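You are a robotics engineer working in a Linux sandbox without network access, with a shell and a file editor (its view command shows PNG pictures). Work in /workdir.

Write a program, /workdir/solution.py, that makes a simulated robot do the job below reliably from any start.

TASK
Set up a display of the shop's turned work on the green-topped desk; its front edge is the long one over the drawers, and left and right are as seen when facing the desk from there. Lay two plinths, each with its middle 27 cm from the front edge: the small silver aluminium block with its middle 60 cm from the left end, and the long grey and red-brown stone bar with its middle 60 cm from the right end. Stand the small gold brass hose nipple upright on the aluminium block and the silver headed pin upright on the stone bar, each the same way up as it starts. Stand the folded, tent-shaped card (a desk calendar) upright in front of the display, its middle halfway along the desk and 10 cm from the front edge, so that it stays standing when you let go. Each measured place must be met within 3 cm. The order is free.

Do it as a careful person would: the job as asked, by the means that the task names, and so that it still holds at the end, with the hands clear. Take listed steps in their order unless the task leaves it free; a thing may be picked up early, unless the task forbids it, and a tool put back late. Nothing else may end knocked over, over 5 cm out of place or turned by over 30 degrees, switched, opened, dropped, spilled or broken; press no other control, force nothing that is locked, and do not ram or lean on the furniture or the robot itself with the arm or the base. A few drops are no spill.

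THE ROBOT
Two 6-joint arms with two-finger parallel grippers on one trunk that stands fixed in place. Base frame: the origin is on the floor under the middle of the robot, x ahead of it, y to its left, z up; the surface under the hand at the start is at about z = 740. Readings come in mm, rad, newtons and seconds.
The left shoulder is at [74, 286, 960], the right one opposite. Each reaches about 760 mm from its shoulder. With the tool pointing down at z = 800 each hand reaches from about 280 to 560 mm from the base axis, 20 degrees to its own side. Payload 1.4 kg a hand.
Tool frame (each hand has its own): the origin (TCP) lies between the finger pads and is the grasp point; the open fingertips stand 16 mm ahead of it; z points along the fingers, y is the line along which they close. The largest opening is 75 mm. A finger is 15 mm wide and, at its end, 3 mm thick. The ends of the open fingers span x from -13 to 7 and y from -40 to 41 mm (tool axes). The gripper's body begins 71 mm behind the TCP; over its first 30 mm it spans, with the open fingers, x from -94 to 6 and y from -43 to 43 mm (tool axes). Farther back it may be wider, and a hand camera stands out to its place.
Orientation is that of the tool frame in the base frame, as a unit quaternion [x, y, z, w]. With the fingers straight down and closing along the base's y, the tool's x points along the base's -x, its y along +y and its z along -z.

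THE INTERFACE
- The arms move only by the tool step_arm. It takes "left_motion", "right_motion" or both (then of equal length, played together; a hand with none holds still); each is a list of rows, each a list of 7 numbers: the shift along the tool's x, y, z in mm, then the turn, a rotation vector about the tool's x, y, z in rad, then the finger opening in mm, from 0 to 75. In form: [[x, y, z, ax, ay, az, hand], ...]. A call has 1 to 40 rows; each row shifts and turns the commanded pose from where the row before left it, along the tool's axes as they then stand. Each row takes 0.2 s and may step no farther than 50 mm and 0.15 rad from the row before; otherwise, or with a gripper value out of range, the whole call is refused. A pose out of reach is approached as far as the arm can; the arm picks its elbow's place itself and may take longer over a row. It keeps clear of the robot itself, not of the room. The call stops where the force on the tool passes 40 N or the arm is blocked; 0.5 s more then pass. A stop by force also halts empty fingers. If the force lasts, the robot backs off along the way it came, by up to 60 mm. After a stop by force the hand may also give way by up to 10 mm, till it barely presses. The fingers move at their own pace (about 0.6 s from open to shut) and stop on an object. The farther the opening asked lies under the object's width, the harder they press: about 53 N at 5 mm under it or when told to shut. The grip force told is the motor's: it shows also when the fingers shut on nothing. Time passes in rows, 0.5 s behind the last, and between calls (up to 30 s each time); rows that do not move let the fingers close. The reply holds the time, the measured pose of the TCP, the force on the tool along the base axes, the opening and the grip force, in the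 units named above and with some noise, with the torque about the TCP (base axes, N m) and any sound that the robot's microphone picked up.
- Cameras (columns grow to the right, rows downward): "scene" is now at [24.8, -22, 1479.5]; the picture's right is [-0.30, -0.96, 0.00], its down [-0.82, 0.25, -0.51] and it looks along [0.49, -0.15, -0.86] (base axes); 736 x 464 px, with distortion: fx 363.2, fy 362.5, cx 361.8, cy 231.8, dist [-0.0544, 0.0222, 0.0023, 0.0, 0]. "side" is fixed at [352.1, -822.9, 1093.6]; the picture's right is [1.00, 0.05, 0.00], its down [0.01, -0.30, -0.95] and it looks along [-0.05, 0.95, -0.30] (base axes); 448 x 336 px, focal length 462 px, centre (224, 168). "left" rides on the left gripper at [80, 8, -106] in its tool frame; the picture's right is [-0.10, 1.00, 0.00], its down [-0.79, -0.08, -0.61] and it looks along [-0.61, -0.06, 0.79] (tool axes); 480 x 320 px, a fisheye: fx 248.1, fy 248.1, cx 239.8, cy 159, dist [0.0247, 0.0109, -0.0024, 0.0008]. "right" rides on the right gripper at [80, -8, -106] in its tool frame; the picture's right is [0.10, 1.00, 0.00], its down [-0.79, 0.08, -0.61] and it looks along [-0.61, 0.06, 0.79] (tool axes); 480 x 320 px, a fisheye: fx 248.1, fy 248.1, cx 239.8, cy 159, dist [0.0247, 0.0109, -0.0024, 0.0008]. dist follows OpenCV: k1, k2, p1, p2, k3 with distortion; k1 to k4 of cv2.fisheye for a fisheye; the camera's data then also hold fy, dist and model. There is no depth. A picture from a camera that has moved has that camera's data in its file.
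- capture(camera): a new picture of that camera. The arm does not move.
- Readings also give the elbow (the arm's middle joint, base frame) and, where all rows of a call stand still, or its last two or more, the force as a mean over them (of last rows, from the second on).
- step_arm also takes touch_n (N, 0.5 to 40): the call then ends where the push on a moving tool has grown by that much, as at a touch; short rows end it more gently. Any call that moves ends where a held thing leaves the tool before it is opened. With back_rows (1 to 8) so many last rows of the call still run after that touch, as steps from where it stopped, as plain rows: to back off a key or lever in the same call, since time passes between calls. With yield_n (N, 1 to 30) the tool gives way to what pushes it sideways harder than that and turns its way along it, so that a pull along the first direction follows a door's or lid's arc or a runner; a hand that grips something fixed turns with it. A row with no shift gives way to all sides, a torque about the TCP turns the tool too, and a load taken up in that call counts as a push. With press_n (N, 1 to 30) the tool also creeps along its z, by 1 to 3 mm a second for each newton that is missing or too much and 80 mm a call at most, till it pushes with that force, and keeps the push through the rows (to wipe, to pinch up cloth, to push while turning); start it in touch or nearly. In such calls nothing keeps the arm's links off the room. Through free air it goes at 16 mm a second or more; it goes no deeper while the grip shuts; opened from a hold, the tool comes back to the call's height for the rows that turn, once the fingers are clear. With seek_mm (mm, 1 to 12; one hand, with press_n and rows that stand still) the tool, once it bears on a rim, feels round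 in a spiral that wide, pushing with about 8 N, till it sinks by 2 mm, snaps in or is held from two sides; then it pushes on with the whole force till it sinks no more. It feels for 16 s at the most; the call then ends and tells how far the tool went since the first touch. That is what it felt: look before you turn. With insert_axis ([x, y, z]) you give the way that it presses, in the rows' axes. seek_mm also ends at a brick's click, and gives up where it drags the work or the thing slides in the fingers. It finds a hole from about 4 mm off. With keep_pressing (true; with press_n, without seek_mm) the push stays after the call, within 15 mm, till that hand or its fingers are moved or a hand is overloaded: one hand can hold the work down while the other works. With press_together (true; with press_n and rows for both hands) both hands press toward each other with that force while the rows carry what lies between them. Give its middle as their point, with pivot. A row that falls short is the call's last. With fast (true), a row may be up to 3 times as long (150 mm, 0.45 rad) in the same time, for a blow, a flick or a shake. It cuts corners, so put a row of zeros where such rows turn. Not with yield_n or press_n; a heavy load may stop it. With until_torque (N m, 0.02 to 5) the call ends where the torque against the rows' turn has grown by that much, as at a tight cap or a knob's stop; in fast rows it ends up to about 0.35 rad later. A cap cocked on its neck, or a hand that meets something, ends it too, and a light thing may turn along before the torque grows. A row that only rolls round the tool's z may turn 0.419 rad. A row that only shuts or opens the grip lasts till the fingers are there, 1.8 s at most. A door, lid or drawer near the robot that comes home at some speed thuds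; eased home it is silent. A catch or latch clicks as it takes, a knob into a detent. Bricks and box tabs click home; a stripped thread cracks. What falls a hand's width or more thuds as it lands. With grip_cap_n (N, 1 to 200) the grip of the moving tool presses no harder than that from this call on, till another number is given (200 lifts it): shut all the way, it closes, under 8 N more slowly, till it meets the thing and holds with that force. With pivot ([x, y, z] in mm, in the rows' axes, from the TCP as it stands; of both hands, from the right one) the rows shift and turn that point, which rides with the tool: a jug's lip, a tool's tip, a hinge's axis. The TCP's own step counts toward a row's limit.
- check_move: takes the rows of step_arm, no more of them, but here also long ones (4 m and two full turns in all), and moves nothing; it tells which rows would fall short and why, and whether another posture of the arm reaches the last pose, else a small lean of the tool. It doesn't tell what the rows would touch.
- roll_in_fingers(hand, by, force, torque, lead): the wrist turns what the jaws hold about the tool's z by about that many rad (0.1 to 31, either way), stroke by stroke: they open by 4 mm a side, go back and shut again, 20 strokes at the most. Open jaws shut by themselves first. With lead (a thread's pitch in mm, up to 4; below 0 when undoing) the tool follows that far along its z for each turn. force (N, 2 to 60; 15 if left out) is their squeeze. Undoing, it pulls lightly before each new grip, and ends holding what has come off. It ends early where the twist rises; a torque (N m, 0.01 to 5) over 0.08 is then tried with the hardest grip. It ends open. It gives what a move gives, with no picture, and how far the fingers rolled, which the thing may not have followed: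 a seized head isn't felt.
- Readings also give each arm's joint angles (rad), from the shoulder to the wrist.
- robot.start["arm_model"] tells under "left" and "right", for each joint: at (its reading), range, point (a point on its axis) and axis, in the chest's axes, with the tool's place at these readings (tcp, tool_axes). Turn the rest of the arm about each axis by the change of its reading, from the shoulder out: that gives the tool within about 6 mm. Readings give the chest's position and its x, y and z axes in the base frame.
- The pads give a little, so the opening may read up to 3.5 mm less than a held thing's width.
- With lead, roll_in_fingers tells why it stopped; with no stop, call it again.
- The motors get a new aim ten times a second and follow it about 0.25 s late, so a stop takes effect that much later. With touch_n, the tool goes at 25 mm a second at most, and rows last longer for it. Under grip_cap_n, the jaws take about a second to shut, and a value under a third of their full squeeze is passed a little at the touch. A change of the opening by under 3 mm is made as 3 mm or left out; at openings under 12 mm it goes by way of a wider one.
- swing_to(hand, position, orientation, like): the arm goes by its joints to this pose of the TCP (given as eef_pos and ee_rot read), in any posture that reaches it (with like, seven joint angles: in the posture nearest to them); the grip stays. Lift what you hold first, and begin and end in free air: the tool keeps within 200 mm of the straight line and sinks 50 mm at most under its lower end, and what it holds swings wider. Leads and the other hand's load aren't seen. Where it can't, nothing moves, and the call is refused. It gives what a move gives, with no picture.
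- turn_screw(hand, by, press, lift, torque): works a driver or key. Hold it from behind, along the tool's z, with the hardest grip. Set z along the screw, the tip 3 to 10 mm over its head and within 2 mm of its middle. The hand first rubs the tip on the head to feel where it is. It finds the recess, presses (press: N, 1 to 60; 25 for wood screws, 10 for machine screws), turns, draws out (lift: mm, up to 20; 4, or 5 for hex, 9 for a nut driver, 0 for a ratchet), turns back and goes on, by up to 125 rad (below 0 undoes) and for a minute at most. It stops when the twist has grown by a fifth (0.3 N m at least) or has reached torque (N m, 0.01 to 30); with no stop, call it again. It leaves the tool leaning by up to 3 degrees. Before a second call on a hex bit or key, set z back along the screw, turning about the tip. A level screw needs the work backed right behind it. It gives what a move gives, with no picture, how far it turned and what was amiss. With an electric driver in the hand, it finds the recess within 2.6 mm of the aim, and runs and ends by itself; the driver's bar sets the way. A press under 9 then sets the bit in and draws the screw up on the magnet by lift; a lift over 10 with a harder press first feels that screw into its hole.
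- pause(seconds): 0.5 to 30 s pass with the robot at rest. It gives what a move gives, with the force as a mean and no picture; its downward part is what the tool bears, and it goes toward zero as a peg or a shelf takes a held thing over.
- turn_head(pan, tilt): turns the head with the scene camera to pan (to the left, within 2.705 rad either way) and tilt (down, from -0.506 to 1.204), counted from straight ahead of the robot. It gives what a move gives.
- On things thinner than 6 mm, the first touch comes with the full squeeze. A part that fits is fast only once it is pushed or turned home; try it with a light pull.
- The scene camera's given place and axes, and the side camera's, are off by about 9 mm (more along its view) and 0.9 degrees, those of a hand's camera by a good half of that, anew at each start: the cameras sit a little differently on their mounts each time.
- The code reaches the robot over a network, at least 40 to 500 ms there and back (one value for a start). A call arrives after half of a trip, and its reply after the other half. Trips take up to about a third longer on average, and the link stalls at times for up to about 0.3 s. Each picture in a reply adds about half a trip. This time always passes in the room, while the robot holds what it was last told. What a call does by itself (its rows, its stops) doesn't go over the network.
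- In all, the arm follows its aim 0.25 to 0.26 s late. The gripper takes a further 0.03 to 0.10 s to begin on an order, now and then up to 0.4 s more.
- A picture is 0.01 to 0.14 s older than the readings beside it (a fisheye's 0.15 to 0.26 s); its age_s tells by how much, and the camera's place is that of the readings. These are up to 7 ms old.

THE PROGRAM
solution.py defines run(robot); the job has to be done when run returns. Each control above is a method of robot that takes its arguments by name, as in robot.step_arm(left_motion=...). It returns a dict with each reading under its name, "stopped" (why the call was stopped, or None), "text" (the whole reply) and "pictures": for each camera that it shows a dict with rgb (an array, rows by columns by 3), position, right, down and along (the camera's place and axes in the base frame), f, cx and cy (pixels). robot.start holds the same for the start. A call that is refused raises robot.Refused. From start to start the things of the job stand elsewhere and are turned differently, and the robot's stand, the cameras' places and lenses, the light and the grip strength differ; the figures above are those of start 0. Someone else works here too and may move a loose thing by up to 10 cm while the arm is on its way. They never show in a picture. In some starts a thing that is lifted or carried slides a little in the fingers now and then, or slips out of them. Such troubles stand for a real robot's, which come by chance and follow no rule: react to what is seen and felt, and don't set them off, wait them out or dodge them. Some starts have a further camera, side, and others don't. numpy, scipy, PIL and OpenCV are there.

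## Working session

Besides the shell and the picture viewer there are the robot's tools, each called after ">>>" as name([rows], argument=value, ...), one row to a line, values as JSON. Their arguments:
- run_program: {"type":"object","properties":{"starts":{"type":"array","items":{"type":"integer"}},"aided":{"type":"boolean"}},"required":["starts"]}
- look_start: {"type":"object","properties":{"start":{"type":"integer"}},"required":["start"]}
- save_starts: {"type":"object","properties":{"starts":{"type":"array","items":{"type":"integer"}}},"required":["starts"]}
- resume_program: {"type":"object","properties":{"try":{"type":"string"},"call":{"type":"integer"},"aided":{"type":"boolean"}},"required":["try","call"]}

Start 0 reads:
time: 0.0
left_eef_pos: [270.0, 43.6, 941.8]
left_ee_rot: [0.003, 1.0, -0.002, 0.003]
left_contact_force: [0.5, -0.1, 0.0]
left_moment: [-0.02, 0.02, -0.01]
left_opening: 75.0
left_finger_force: 0.0
left_joint angles: [0.791, 0.342, 0.0, 1.574, 1.218, 1.574, 0.787]
left_elbow: [135.8, 223.1, 1209.1]
right_eef_pos: [317.8, -234.3, 941.2]
right_ee_rot: [0.002, 1.0, 0.003, 0.002]
right_contact_force: [0.2, 0.3, 0.2]
right_moment: [0.01, 0.05, 0.04]
right_opening: 75.0
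right_finger_force: 0.0
right_joint angles: [0.211, 0.147, 0.0, 1.822, 1.169, 1.566, 0.215]
right_elbow: [117.1, -288.1, 1221.0]
chest position: [-0.1, -0.1, 960.1]
chest axes: [[1.0, 0.0, 0.0], [0.0, 1.0, 0.0], [0.0, 0.0, 1.0]]
head pan, tilt: [-0.3, 1.033]
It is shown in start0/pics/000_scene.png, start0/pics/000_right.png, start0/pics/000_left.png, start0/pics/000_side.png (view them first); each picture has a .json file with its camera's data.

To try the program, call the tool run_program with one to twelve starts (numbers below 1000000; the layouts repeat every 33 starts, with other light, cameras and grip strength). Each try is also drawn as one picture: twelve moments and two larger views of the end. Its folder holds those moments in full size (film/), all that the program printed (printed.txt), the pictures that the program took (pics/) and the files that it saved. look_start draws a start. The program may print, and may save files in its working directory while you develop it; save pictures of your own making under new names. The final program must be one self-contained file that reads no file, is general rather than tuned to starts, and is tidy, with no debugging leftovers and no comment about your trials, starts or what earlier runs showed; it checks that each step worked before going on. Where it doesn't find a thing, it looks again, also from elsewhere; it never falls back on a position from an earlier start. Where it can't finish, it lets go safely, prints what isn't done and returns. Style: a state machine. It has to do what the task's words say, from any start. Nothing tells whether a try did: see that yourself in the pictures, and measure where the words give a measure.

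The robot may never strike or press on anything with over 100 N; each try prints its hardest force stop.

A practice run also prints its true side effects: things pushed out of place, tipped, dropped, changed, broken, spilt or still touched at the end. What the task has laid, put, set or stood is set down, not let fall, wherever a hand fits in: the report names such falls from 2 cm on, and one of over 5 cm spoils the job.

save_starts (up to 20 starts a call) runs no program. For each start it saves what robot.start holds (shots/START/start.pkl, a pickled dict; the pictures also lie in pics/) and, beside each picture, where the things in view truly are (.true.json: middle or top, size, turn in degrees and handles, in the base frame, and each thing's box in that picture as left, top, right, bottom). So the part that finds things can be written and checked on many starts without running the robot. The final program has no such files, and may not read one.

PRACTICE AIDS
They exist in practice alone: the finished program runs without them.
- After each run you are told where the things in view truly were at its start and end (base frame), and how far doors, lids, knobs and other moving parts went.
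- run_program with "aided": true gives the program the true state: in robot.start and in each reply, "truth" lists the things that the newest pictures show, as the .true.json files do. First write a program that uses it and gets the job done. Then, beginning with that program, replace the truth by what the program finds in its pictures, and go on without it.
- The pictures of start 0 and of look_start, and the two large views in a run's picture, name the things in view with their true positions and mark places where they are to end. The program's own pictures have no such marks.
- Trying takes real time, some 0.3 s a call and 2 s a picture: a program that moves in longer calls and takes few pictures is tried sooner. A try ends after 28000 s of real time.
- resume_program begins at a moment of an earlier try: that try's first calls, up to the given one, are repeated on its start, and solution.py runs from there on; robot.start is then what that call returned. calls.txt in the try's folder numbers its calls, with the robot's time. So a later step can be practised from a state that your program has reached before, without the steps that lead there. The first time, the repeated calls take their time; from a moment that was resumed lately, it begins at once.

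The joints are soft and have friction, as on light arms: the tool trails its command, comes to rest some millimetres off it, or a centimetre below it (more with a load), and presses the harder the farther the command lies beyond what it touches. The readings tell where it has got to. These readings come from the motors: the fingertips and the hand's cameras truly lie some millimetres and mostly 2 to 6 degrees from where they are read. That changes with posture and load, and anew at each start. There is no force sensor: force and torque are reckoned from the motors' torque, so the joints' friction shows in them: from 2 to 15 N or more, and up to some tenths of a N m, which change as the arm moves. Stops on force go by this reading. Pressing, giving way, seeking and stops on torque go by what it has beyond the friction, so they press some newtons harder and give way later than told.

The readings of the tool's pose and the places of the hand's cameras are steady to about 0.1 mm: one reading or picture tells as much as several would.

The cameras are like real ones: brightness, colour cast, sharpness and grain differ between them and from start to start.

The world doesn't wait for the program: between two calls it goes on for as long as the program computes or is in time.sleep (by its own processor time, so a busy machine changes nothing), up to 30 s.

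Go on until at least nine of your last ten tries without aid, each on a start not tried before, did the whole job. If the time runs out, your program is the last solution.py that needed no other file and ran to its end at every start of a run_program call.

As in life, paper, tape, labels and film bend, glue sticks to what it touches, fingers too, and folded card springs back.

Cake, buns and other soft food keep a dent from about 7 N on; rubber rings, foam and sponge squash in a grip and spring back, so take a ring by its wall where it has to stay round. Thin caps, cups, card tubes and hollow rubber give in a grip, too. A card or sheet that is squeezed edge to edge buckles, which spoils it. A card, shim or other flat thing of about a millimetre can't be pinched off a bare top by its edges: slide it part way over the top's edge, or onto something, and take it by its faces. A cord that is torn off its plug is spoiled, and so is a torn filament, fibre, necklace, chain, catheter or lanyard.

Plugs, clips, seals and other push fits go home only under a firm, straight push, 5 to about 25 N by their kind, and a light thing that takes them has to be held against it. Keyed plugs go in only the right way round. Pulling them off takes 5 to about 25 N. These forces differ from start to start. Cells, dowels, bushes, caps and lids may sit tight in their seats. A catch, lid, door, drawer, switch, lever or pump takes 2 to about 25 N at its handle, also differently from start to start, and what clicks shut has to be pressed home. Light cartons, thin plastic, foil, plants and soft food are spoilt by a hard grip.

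```bash
cd /workdir; ls -laR . | head -50; cat start0/pics/*.json; nproc; free -g; python3 -c "import cv2, scipy, numpy, sys; print(cv2.__version__, scipy.__version__, numpy.__version__, sys.version)"; pip list 2>/dev/null
```

```text
.:
total 16
drwxr-xr-x  4 agent agent 4096 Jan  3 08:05 .
drwxr-xr-x 22 root  root  4096 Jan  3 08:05 ..
drwxr-xr-x  2 agent agent 4096 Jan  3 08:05 pics
drwxr-xr-x  3 agent agent 4096 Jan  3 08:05 start0

./pics:
total 8
drwxr-xr-x 2 agent agent 4096 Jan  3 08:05 .
drwxr-xr-x 4 agent agent 4096 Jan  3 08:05 ..

./start0:
total 12
drwxr-xr-x 3 agent agent 4096 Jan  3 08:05 .
drwxr-xr-x 4 agent agent 4096 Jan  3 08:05 ..
drwxr-xr-x 2 agent agent 4096 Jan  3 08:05 pics

./start0/pics:
total 1168
drwxr-xr-x 2 agent agent   4096 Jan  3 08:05 .
drwxr-xr-x 3 agent agent   4096 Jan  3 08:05 ..
-rw-r--r-- 1 agent agent    273 Jan  1  1970 000_left.json
-rw-r--r-- 1 agent agent 224140 Jan  1  1970 000_left.png
-rw-r--r-- 1 agent agent    271 Jan  1  1970 000_right.json
-rw-r--r-- 1 agent agent 215033 Jan  1  1970 000_right.png
-rw-r--r-- 1 agent agent    271 Jan  1  1970 000_scene.json
-rw-r--r-- 1 agent agent 503157 Jan  1  1970 000_scene.png
-rw-r--r-- 1 agent agent    194 Jan  1  1970 000_side.json
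-rw-r--r-- 1 agent agent 222895 Jan  1  1970 000_side.png
{"position": [191.2, 51.5, 1047.4], "right": [0.1016, 0.9948, -0.0017], "down": [0.7828, -0.0789, 0.6172], "along": [0.6138, -0.0641, -0.7868], "f": 248.1, "cx": 239.8, "cy": 159.0, "fy": 248.1, "dist": [0.0247, 0.0109, -0.0024, 0.0008], "model": "fisheye", "age_s": 0.187}{"position": [238.3, -243.0, 1046.7], "right": [-0.0947, 0.9955, 0.0064], "down": [0.786, 0.0708, 0.6143], "along": [0.611, 0.0632, -0.7891], "f": 248.1, "cx": 239.8, "cy": 159.0, "fy": 248.1, "dist": [0.0247, 0.0109, -0.0024, 0.0008], "model": "fisheye", "age_s": 0.199}{"position": [24.8, -22.0, 1479.5], "right": [-0.2964, -0.9551, 0.0], "down": [-0.8207, 0.2547, -0.5115], "along": [0.4885, -0.1516, -0.8593], "f": 363.2, "cx": 361.8, "cy": 231.8, "fy": 362.5, "dist": [-0.0544, 0.0222, 0.0023, 0.0, 0], "model": "radial", "age_s": 0.046}{"position": [352.1, -822.9, 1093.6], "right": [0.9987, 0.0505, 0.0], "down": [0.015, -0.2968, -0.9548], "along": [-0.0482, 0.9536, -0.2972], "f": 461.6, "cx": 224.0, "cy": 168.0, "age_s": 0.02}2
               total        used        free      shared  buff/cache   available
Mem:               3           0           3           0           0           3
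Swap:              0           0           0
4.12.0 1.16.1 2.3.5 3.13.15 (main, Aug  5 2026, 12:25:43) [GCC 15.3.0]
```

View /workdir/start0/pics/000_scene.png

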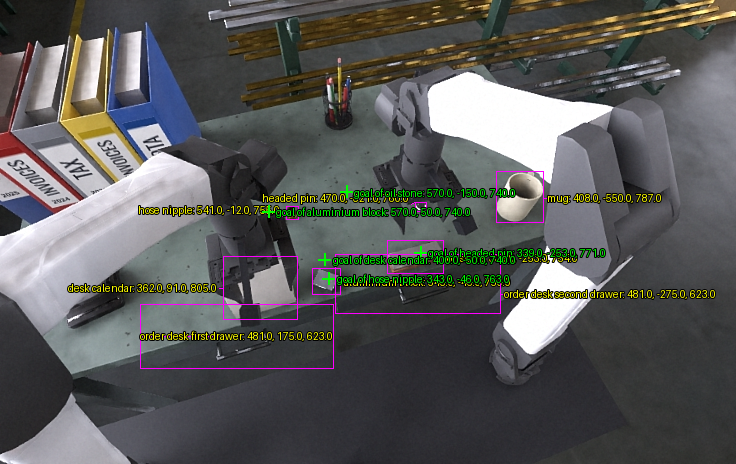

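View /workdir/start0/pics/000_right.png

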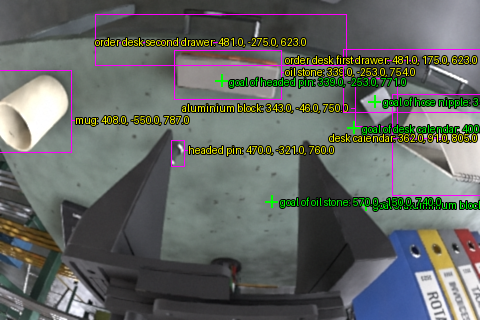

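View /workdir/start0/pics/000_left.png

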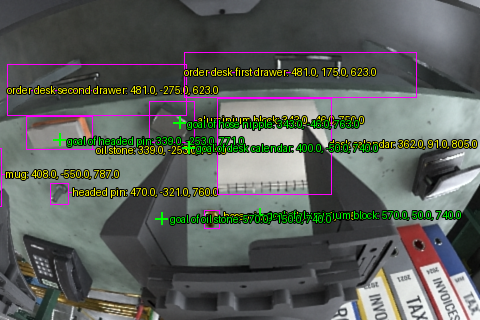

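View /workdir/start0/pics/000_side.png

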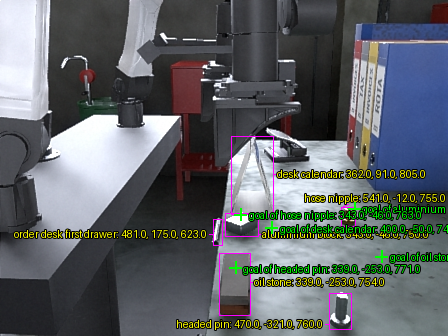

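>>> save_starts(starts=[0,1,2,3,4,5,6,7,8,9,10,11,12,13,14,15,16,17,18,19])

```text
shots/0: start.pkl, pics/000_scene.true.json, pics/000_right.true.json, pics/000_left.true.json, pics/000_side.true.json
shots/1: start.pkl, pics/000_scene.true.json, pics/000_right.true.json, pics/000_left.true.json, pics/000_side.true.json
shots/2: start.pkl, pics/000_scene.true.json, pics/000_right.true.json, pics/000_left.true.json, pics/000_side.true.json
shots/3: start.pkl, pics/000_scene.true.json, pics/000_right.true.json, pics/000_left.true.json, pics/000_side.true.json
shots/4: start.pkl, pics/000_scene.true.json, pics/000_right.true.json, pics/000_left.true.json, pics/000_side.true.json
shots/5: start.pkl, pics/000_scene.true.json, pics/000_right.true.json, pics/000_left.true.json, pics/000_side.true.json
shots/6: start.pkl, pics/000_scene.true.json, pics/000_right.true.json, pics/000_left.true.json, pics/000_side.true.json
shots/7: start.pkl, pics/000_scene.true.json, pics/000_right.true.json, pics/000_left.true.json, pics/000_side.true.json
shots/8: start.pkl, pics/000_scene.true.json, pics/000_right.true.json, pics/000_left.true.json, pics/000_side.true.json
shots/9: start.pkl, pics/000_scene.true.json, pics/000_right.true.json, pics/000_left.true.json, pics/000_side.true.json
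shots/10: start.pkl, pics/000_scene.true.json, pics/000_right.true.json, pics/000_left.true.json, pics/000_side.true.json
shots/11: start.pkl, pics/000_scene.true.json, pics/000_right.true.json, pics/000_left.true.json, pics/000_side.true.json
shots/12: start.pkl, pics/000_scene.true.json, pics/000_right.true.json, pics/000_left.true.json, pics/000_side.true.json
shots/13: start.pkl, pics/000_scene.true.json, pics/000_right.true.json, pics/000_left.true.json, pics/000_side.true.json
shots/14: start.pkl, pics/000_scene.true.json, pics/000_right.true.json, pics/000_left.true.json, pics/000_side.true.json
shots/15: start.pkl, pics/000_scene.true.json, pics/000_right.true.json, pics/000_left.true.json, pics/000_side.true.json
shots/16: start.pkl, pics/000_scene.true.json, pics/000_right.true.json, pics/000_left.true.json, pics/000_side.true.json
shots/17: start.pkl, pics/000_scene.true.json, pics/000_right.true.json, pics/000_left.true.json, pics/000_side.true.json
shots/18: start.pkl, pics/000_scene.true.json, pics/000_right.true.json, pics/000_left.true.json, pics/000_side.true.json
shots/19: start.pkl, pics/000_scene.true.json, pics/000_right.true.json, pics/000_left.true.json, pics/000_side.true.json
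```

```bash
cd /workdir; ls -R shots/0; for f in shots/0/pics/*.true.json; do echo $f; cat $f; echo; done; python3 -c "
import pickle
d=pickle.load(open('shots/0/start.pkl','rb'))
for k,v in d.items():
    if k=='pictures':
        for c,p in v.items():
            print(c,{a:(b if a!='rgb' else (b.shape,b.dtype)) for a,b in p.items()})
    else: print(k,repr(v))
"
```

```text
shots/0:
pics
start.pkl

shots/0/pics:
000_left.json
000_left.png
000_left.true.json
000_right.json
000_right.png
000_right.true.json
000_scene.json
000_scene.png
000_scene.true.json
000_side.json
000_side.png
000_side.true.json
shots/0/pics/000_left.true.json
{"time_s": 0.0, "things": [{"name": "aluminium block", "centre": [343.0, -46.0, 750.0], "size": [48.0, 38.0, 20.0], "yaw": 51.0, "tilt": 0, "foot_top_z": [740.0, 760.0], "box": [149, 101, 194, 142]}, {"name": "order desk top", "top": [630.0, -50.0, 740.0], "size": [1340.0, 590.0], "yaw": -90.0}, {"name": "oil stone", "centre": [339.0, -253.0, 754.0], "size": [120.0, 40.0, 28.0], "yaw": 90.0, "tilt": 0, "foot_top_z": [740.0, 768.0], "box": [26, 116, 92, 149]}, {"name": "hose nipple", "centre": [541.0, -12.0, 755.0], "size": [28.0, 24.0, 30.0], "yaw": 141.0, "tilt": 0, "foot_top_z": [740.0, 770.0], "box": [204, 210, 219, 228]}, {"name": "headed pin", "centre": [470.0, -321.0, 760.0], "size": [26.0, 26.0, 40.0], "yaw": 93.0, "tilt": 0, "foot_top_z": [740.0, 780.0], "box": [50, 183, 68, 204]}, {"name": "desk calendar", "centre": [362.0, 91.0, 805.0], "size": [130.0, 84.0, 130.0], "yaw": 90.0, "tilt": 0, "foot_top_z": [740.0, 870.0], "box": [217, 98, 331, 194]}, {"name": "mug", "centre": [408.0, -550.0, 787.0], "size": [116.0, 78.0, 95.0], "yaw": -50.0, "tilt": 0, "foot_top_z": [740.0, 835.0], "handles": [[442.0, -591.0, 795.0]], "box": [-50, 148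, 1, 206]}, {"name": "order desk second drawer", "centre": [481.0, -275.0, 623.0], "handles": [[283.0, -275.0, 633.0]], "moves": "slides", "axis": [-1.0, 0.0, 0.0], "now": 0.0, "shut_open": [0.0, 335.0], "box": [7, 64, 186, 115]}, {"name": "order desk first drawer", "centre": [481.0, 175.0, 623.0], "handles": [[283.0, 175.0, 633.0]], "moves": "slides", "axis": [-1.0, 0.0, 0.0], "now": 0.0, "shut_open": [0.0, 335.0], "box": [184, 52, 416, 97]}]}
shots/0/pics/000_right.true.json
{"time_s": 0.0, "things": [{"name": "aluminium block", "centre": [343.0, -46.0, 750.0], "size": [48.0, 38.0, 20.0], "yaw": 51.0, "tilt": 0, "foot_top_z": [740.0, 760.0], "box": [355, 78, 397, 126]}, {"name": "order desk top", "top": [630.0, -50.0, 740.0], "size": [1340.0, 590.0], "yaw": -90.0}, {"name": "oil stone", "centre": [339.0, -253.0, 754.0], "size": [120.0, 40.0, 28.0], "yaw": 90.0, "tilt": 0, "foot_top_z": [740.0, 768.0], "box": [174, 50, 281, 99]}, {"name": "hose nipple", "centre": [541.0, -12.0, 755.0], "size": [28.0, 24.0, 30.0], "yaw": 141.0, "tilt": 0, "foot_top_z": [740.0, 770.0]}, {"name": "headed pin", "centre": [470.0, -321.0, 760.0], "size": [26.0, 26.0, 40.0], "yaw": 93.0, "tilt": 0, "foot_top_z": [740.0, 780.0], "box": [171, 140, 184, 166]}, {"name": "desk calendar", "centre": [362.0, 91.0, 805.0], "size": [130.0, 84.0, 130.0], "yaw": 90.0, "tilt": 0, "foot_top_z": [740.0, 870.0], "box": [392, 94, 502, 195]}, {"name": "mug", "centre": [408.0, -550.0, 787.0], "size": [116.0, 78.0, 95.0], "yaw": -50.0, "tilt": 0, "foot_top_z": [740.0, 835.0], "handles": [[442.0, -591.0, 795.0]], "box": [-10, 70, 71, 152]}, {"name": "order desk second drawer", "centre": [481.0, -275.0, 623.0], "handles": [[283.0, -275.0, 633.0]], "moves": "slides", "axis": [-1.0, 0.0, 0.0], "now": 0.0, "shut_open":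 [0.0, 335.0], "box": [95, 14, 346, 65]}, {"name": "order desk first drawer", "centre": [481.0, 175.0, 623.0], "handles": [[283.0, 175.0, 633.0]], "moves": "slides", "axis": [-1.0, 0.0, 0.0], "now": 0.0, "shut_open": [0.0, 335.0], "box": [343, 49, 493, 112]}]}
shots/0/pics/000_scene.true.json
{"time_s": 0.0, "things": [{"name": "aluminium block", "centre": [343.0, -46.0, 750.0], "size": [48.0, 38.0, 20.0], "yaw": 51.0, "tilt": 0, "foot_top_z": [740.0, 760.0], "box": [312, 268, 340, 294]}, {"name": "order desk top", "top": [630.0, -50.0, 740.0], "size": [1340.0, 590.0], "yaw": -90.0}, {"name": "oil stone", "centre": [339.0, -253.0, 754.0], "size": [120.0, 40.0, 28.0], "yaw": 90.0, "tilt": 0, "foot_top_z": [740.0, 768.0], "box": [387, 240, 443, 273]}, {"name": "hose nipple", "centre": [541.0, -12.0, 755.0], "size": [28.0, 24.0, 30.0], "yaw": 141.0, "tilt": 0, "foot_top_z": [740.0, 770.0], "box": [286, 206, 298, 219]}, {"name": "headed pin", "centre": [470.0, -321.0, 760.0], "size": [26.0, 26.0, 40.0], "yaw": 93.0, "tilt": 0, "foot_top_z": [740.0, 780.0], "box": [415, 202, 426, 211]}, {"name": "desk calendar", "centre": [362.0, 91.0, 805.0], "size": [130.0, 84.0, 130.0], "yaw": 90.0, "tilt": 0, "foot_top_z": [740.0, 870.0], "box": [223, 256, 297, 319]}, {"name": "mug", "centre": [408.0, -550.0, 787.0], "size": [116.0, 78.0, 95.0], "yaw": -50.0, "tilt": 0, "foot_top_z": [740.0, 835.0], "handles": [[442.0, -591.0, 795.0]], "box": [496, 171, 543, 222]}, {"name": "order desk second drawer", "centre": [481.0, -275.0, 623.0], "handles": [[283.0, -275.0, 633.0]], "moves": "slides", "axis": [-1.0, 0.0, 0.0], "now": 0.0, "shut_open": [0.0, 335.0], "box": [335, 254, 500, 313]}, {"name": "order desk first drawer", "centre": [481.0, 175.0, 623.0], "handles": [[283.0, 175.0, 633.0]], "moves":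 "slides", "axis": [-1.0, 0.0, 0.0], "now": 0.0, "shut_open": [0.0, 335.0], "box": [140, 304, 333, 368]}]}
shots/0/pics/000_side.true.json
{"time_s": 0.0, "things": [{"name": "aluminium block", "centre": [343.0, -46.0, 750.0], "size": [48.0, 38.0, 20.0], "yaw": 51.0, "tilt": 0, "foot_top_z": [740.0, 760.0], "box": [225, 213, 258, 236]}, {"name": "order desk top", "top": [630.0, -50.0, 740.0], "size": [1340.0, 590.0], "yaw": -90.0}, {"name": "oil stone", "centre": [339.0, -253.0, 754.0], "size": [120.0, 40.0, 28.0], "yaw": 90.0, "tilt": 0, "foot_top_z": [740.0, 768.0], "box": [219, 253, 250, 315]}, {"name": "hose nipple", "centre": [541.0, -12.0, 755.0], "size": [28.0, 24.0, 30.0], "yaw": 141.0, "tilt": 0, "foot_top_z": [740.0, 770.0], "box": [341, 207, 355, 226]}, {"name": "headed pin", "centre": [470.0, -321.0, 760.0], "size": [26.0, 26.0, 40.0], "yaw": 93.0, "tilt": 0, "foot_top_z": [740.0, 780.0], "box": [329, 293, 351, 329]}, {"name": "desk calendar", "centre": [362.0, 91.0, 805.0], "size": [130.0, 84.0, 130.0], "yaw": 90.0, "tilt": 0, "foot_top_z": [740.0, 870.0], "box": [231, 136, 273, 214]}, {"name": "mug", "centre": [408.0, -550.0, 787.0], "size": [116.0, 78.0, 95.0], "yaw": -50.0, "tilt": 0, "foot_top_z": [740.0, 835.0], "handles": [[442.0, -591.0, 795.0]]}, {"name": "order desk second drawer", "centre": [481.0, -275.0, 623.0], "handles": [[283.0, -275.0, 633.0]], "moves": "slides", "axis": [-1.0, 0.0, 0.0], "now": 0.0, "shut_open": [0.0, 335.0]}, {"name": "order desk first drawer", "centre": [481.0, 175.0, 623.0], "handles": [[283.0, 175.0, 633.0]], "moves": "slides", "axis": [-1.0, 0.0, 0.0], "now": 0.0, "shut_open": [0.0, 335.0], "box": [213, 219, 222, 245]}]}
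stopped None
text 'time: 0.0\nleft_eef_pos: [270.0, 43.6, 941.8]\nleft_ee_rot: [0.003, 1.0, -0.002, 0.003]\nleft_contact_force: [0.5, -0.1, 0.0]\nleft_moment: [-0.02, 0.02, -0.01]\nleft_opening: 75.0\nleft_finger_force: 0.0\nleft_joint angles: [0.791, 0.342, 0.0, 1.574, 1.218, 1.574, 0.787]\nleft_elbow: [135.8, 223.1, 1209.1]\nright_eef_pos: [317.8, -234.3, 941.2]\nright_ee_rot: [0.002, 1.0, 0.003, 0.002]\nright_contact_force: [0.2, 0.3, 0.2]\nright_moment: [0.01, 0.05, 0.04]\nright_opening: 75.0\nright_finger_force: 0.0\nright_joint angles: [0.211, 0.147, 0.0, 1.822, 1.169, 1.566, 0.215]\nright_elbow: [117.1, -288.1, 1221.0]\nchest position: [-0.1, -0.1, 960.1]\nchest axes: [[1.0, 0.0, 0.0], [0.0, 1.0, 0.0], [0.0, 0.0, 1.0]]\nhead pan, tilt: [-0.3, 1.033]'
time 0.0
left_eef_pos [270.0, 43.6, 941.8]
left_ee_rot [0.003, 1.0, -0.002, 0.003]
left_contact_force [0.5, -0.1, 0.0]
left_moment [-0.02, 0.02, -0.01]
left_opening 75.0
left_finger_force 0.0
left_joint angles [0.791, 0.342, 0.0, 1.574, 1.218, 1.574, 0.787]
left_elbow [135.8, 223.1, 1209.1]
right_eef_pos [317.8, -234.3, 941.2]
right_ee_rot [0.002, 1.0, 0.003, 0.002]
right_contact_force [0.2, 0.3, 0.2]
right_moment [0.01, 0.05, 0.04]
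right_opening 75.0
right_finger_force 0.0
right_joint angles [0.211, 0.147, 0.0, 1.822, 1.169, 1.566, 0.215]
right_elbow [117.1, -288.1, 1221.0]
chest position [-0.1, -0.1, 960.1]
chest axes [[1.0, 0.0, 0.0], [0.0, 1.0, 0.0], [0.0, 0.0, 1.0]]
head pan, tilt [-0.3, 1.033]
scene {'position': array([  24.8,  -22. , 1479.5]), 'right': array([-0.2964, -0.9551,  0.    ]), 'down': array([-0.8207,  0.2547, -0.5115]), 'along': array([ 0.4885, -0.1516, -0.8593]), 'f': 363.2, 'cx': 361.8, 'cy': 231.8, 'fy': 362.5, 'dist': array([-0.0544,  0.0222,  0.0023,  0.    ,  0.    ]), 'model': 'radial', 'age_s': 0.046, 'rgb': ((464, 736, 3), dtype('uint8'))}
right {'position': array([ 238.3, -243. , 1046.7]), 'right': array([-0.0947,  0.9955,  0.0064]), 'down': array([0.786 , 0.0708, 0.6143]), 'along': array([ 0.611 ,  0.0632, -0.7891]), 'f': 248.1, 'cx': 239.8, 'cy': 159.0, 'fy': 248.1, 'dist': array([ 0.0247,  0.0109, -0.0024,  0.0008]), 'model': 'fisheye', 'age_s': 0.199, 'rgb': ((320, 480, 3), dtype('uint8'))}
left {'position': array([ 191.2,   51.5, 1047.4]), 'right': array([ 0.1016,  0.9948, -0.0017]), 'down': array([ 0.7828, -0.0789,  0.6172]), 'along': array([ 0.6138, -0.0641, -0.7868]), 'f': 248.1, 'cx': 239.8, 'cy': 159.0, 'fy': 248.1, 'dist': array([ 0.0247,  0.0109, -0.0024,  0.0008]), 'model': 'fisheye', 'age_s': 0.187, 'rgb': ((320, 480, 3), dtype('uint8'))}
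side {'position': array([ 352.1, -822.9, 1093.6]), 'right': array([0.9987, 0.0505, 0.    ]), 'down': array([ 0.015 , -0.2968, -0.9548]), 'along': array([-0.0482,  0.9536, -0.2972]), 'f': 461.6, 'cx': 224.0, 'cy': 168.0, 'age_s': 0.02, 'rgb': ((336, 448, 3), dtype('uint8'))}
arm_model {'left': {'at': [0.79116, 0.34156, 0.0, 1.57411, 1.21824, 1.57359, 0.78662], 'range': [[-2.58309, 3.01942], [-1.53589, 2.05949], [0.0, 0.0], [0.03491, 3.05433], [-1.53589, 1.53589], [0.03491, 3.10669], [-2.05949, 2.05949]], 'point': [[60.0, 300.0, -40.9], [74.0, 285.8, 0.0], [74.0, 285.8, 0.0], [136.2, 222.9, 248.8], [312.5, 44.5, 222.4], [340.7, 16.0, 148.7], [313.2, 43.9, 113.1]], 'axis': [[0.0, 0.0, -1.0], [0.7112, 0.703, 0.0], [0.0, 0.0, 0.0], [0.7112, 0.703, 0.0], [0.7112, 0.703, 0.0], [0.7029, -0.7112, 0.0078], [-0.0075, 0.0036, 1.0]], 'slides': [False, False, False, False, False, False, False], 'tcp': [270.2, 43.7, -18.2], 'tool_axes': [[-1.0, 0.0045, -0.0075], [0.0046, 1.0, -0.0036], [0.0075, -0.0036, -1.0]]}, 'right': {'at': [0.21188, 0.14626, 0.0, 1.8216, 1.1692, 1.56591, 0.21485], 'range': [[-2.58309, 3.01942], [-1.53589, 2.05949], [0.0, 0.0], [0.03491, 3.05433], [-1.53589, 1.53589], [0.03491, 3.10669], [-2.05949, 2.05949]], 'point': [[60.0, -300.0, -40.9], [79.5, -295.8, 0.0], [79.5, -295.8, 0.0], [117.2, -287.7, 261.2], [360.7, -235.3, 221.8], [399.7, -227.0, 147.9], [361.2, -235.1, 112.5]], 'axis': [[0.0, 0.0, 1.0], [-0.2102, 0.9777, 0.0], [0.0, 0.0, 0.0], [-0.2102, 0.9777, 0.0], [-0.2102, 0.9777, 0.0], [-0.9776, -0.2102, -0.0045], [0.0033, 0.0057, -1.0]], 'slides': [False, False, False, False, False, False, False], 'tcp': [317.6, -234.2, -18.7], 'tool_axes': [[-1.0, 0.003, -0.0033], [0.003, 1.0, 0.0057], [0.0033, 0.0057, -1.0]]}}
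```

>>> save_starts(starts=[20,21,22,23,24,25,26,27,28,29,30,31,32])

```text
shots/20: start.pkl, pics/000_scene.true.json, pics/000_right.true.json, pics/000_left.true.json, pics/000_side.true.json
shots/21: start.pkl, pics/000_scene.true.json, pics/000_right.true.json, pics/000_left.true.json, pics/000_side.true.json
shots/22: start.pkl, pics/000_scene.true.json, pics/000_right.true.json, pics/000_left.true.json, pics/000_side.true.json
shots/23: start.pkl, pics/000_scene.true.json, pics/000_right.true.json, pics/000_left.true.json, pics/000_side.true.json
shots/24: start.pkl, pics/000_scene.true.json, pics/000_right.true.json, pics/000_left.true.json, pics/000_side.true.json
shots/25: start.pkl, pics/000_scene.true.json, pics/000_right.true.json, pics/000_left.true.json, pics/000_side.true.json
shots/26: start.pkl, pics/000_scene.true.json, pics/000_right.true.json, pics/000_left.true.json, pics/000_side.true.json
shots/27: start.pkl, pics/000_scene.true.json, pics/000_right.true.json, pics/000_left.true.json, pics/000_side.true.json
shots/28: start.pkl, pics/000_scene.true.json, pics/000_right.true.json, pics/000_left.true.json, pics/000_side.true.json
shots/29: start.pkl, pics/000_scene.true.json, pics/000_right.true.json, pics/000_left.true.json, pics/000_side.true.json
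shots/30: start.pkl, pics/000_scene.true.json, pics/000_right.true.json, pics/000_left.true.json, pics/000_side.true.json
shots/31: start.pkl, pics/000_scene.true.json, pics/000_right.true.json, pics/000_left.true.json, pics/000_side.true.json
shots/32: start.pkl, pics/000_scene.true.json, pics/000_right.true.json, pics/000_left.true.json, pics/000_side.true.json
```

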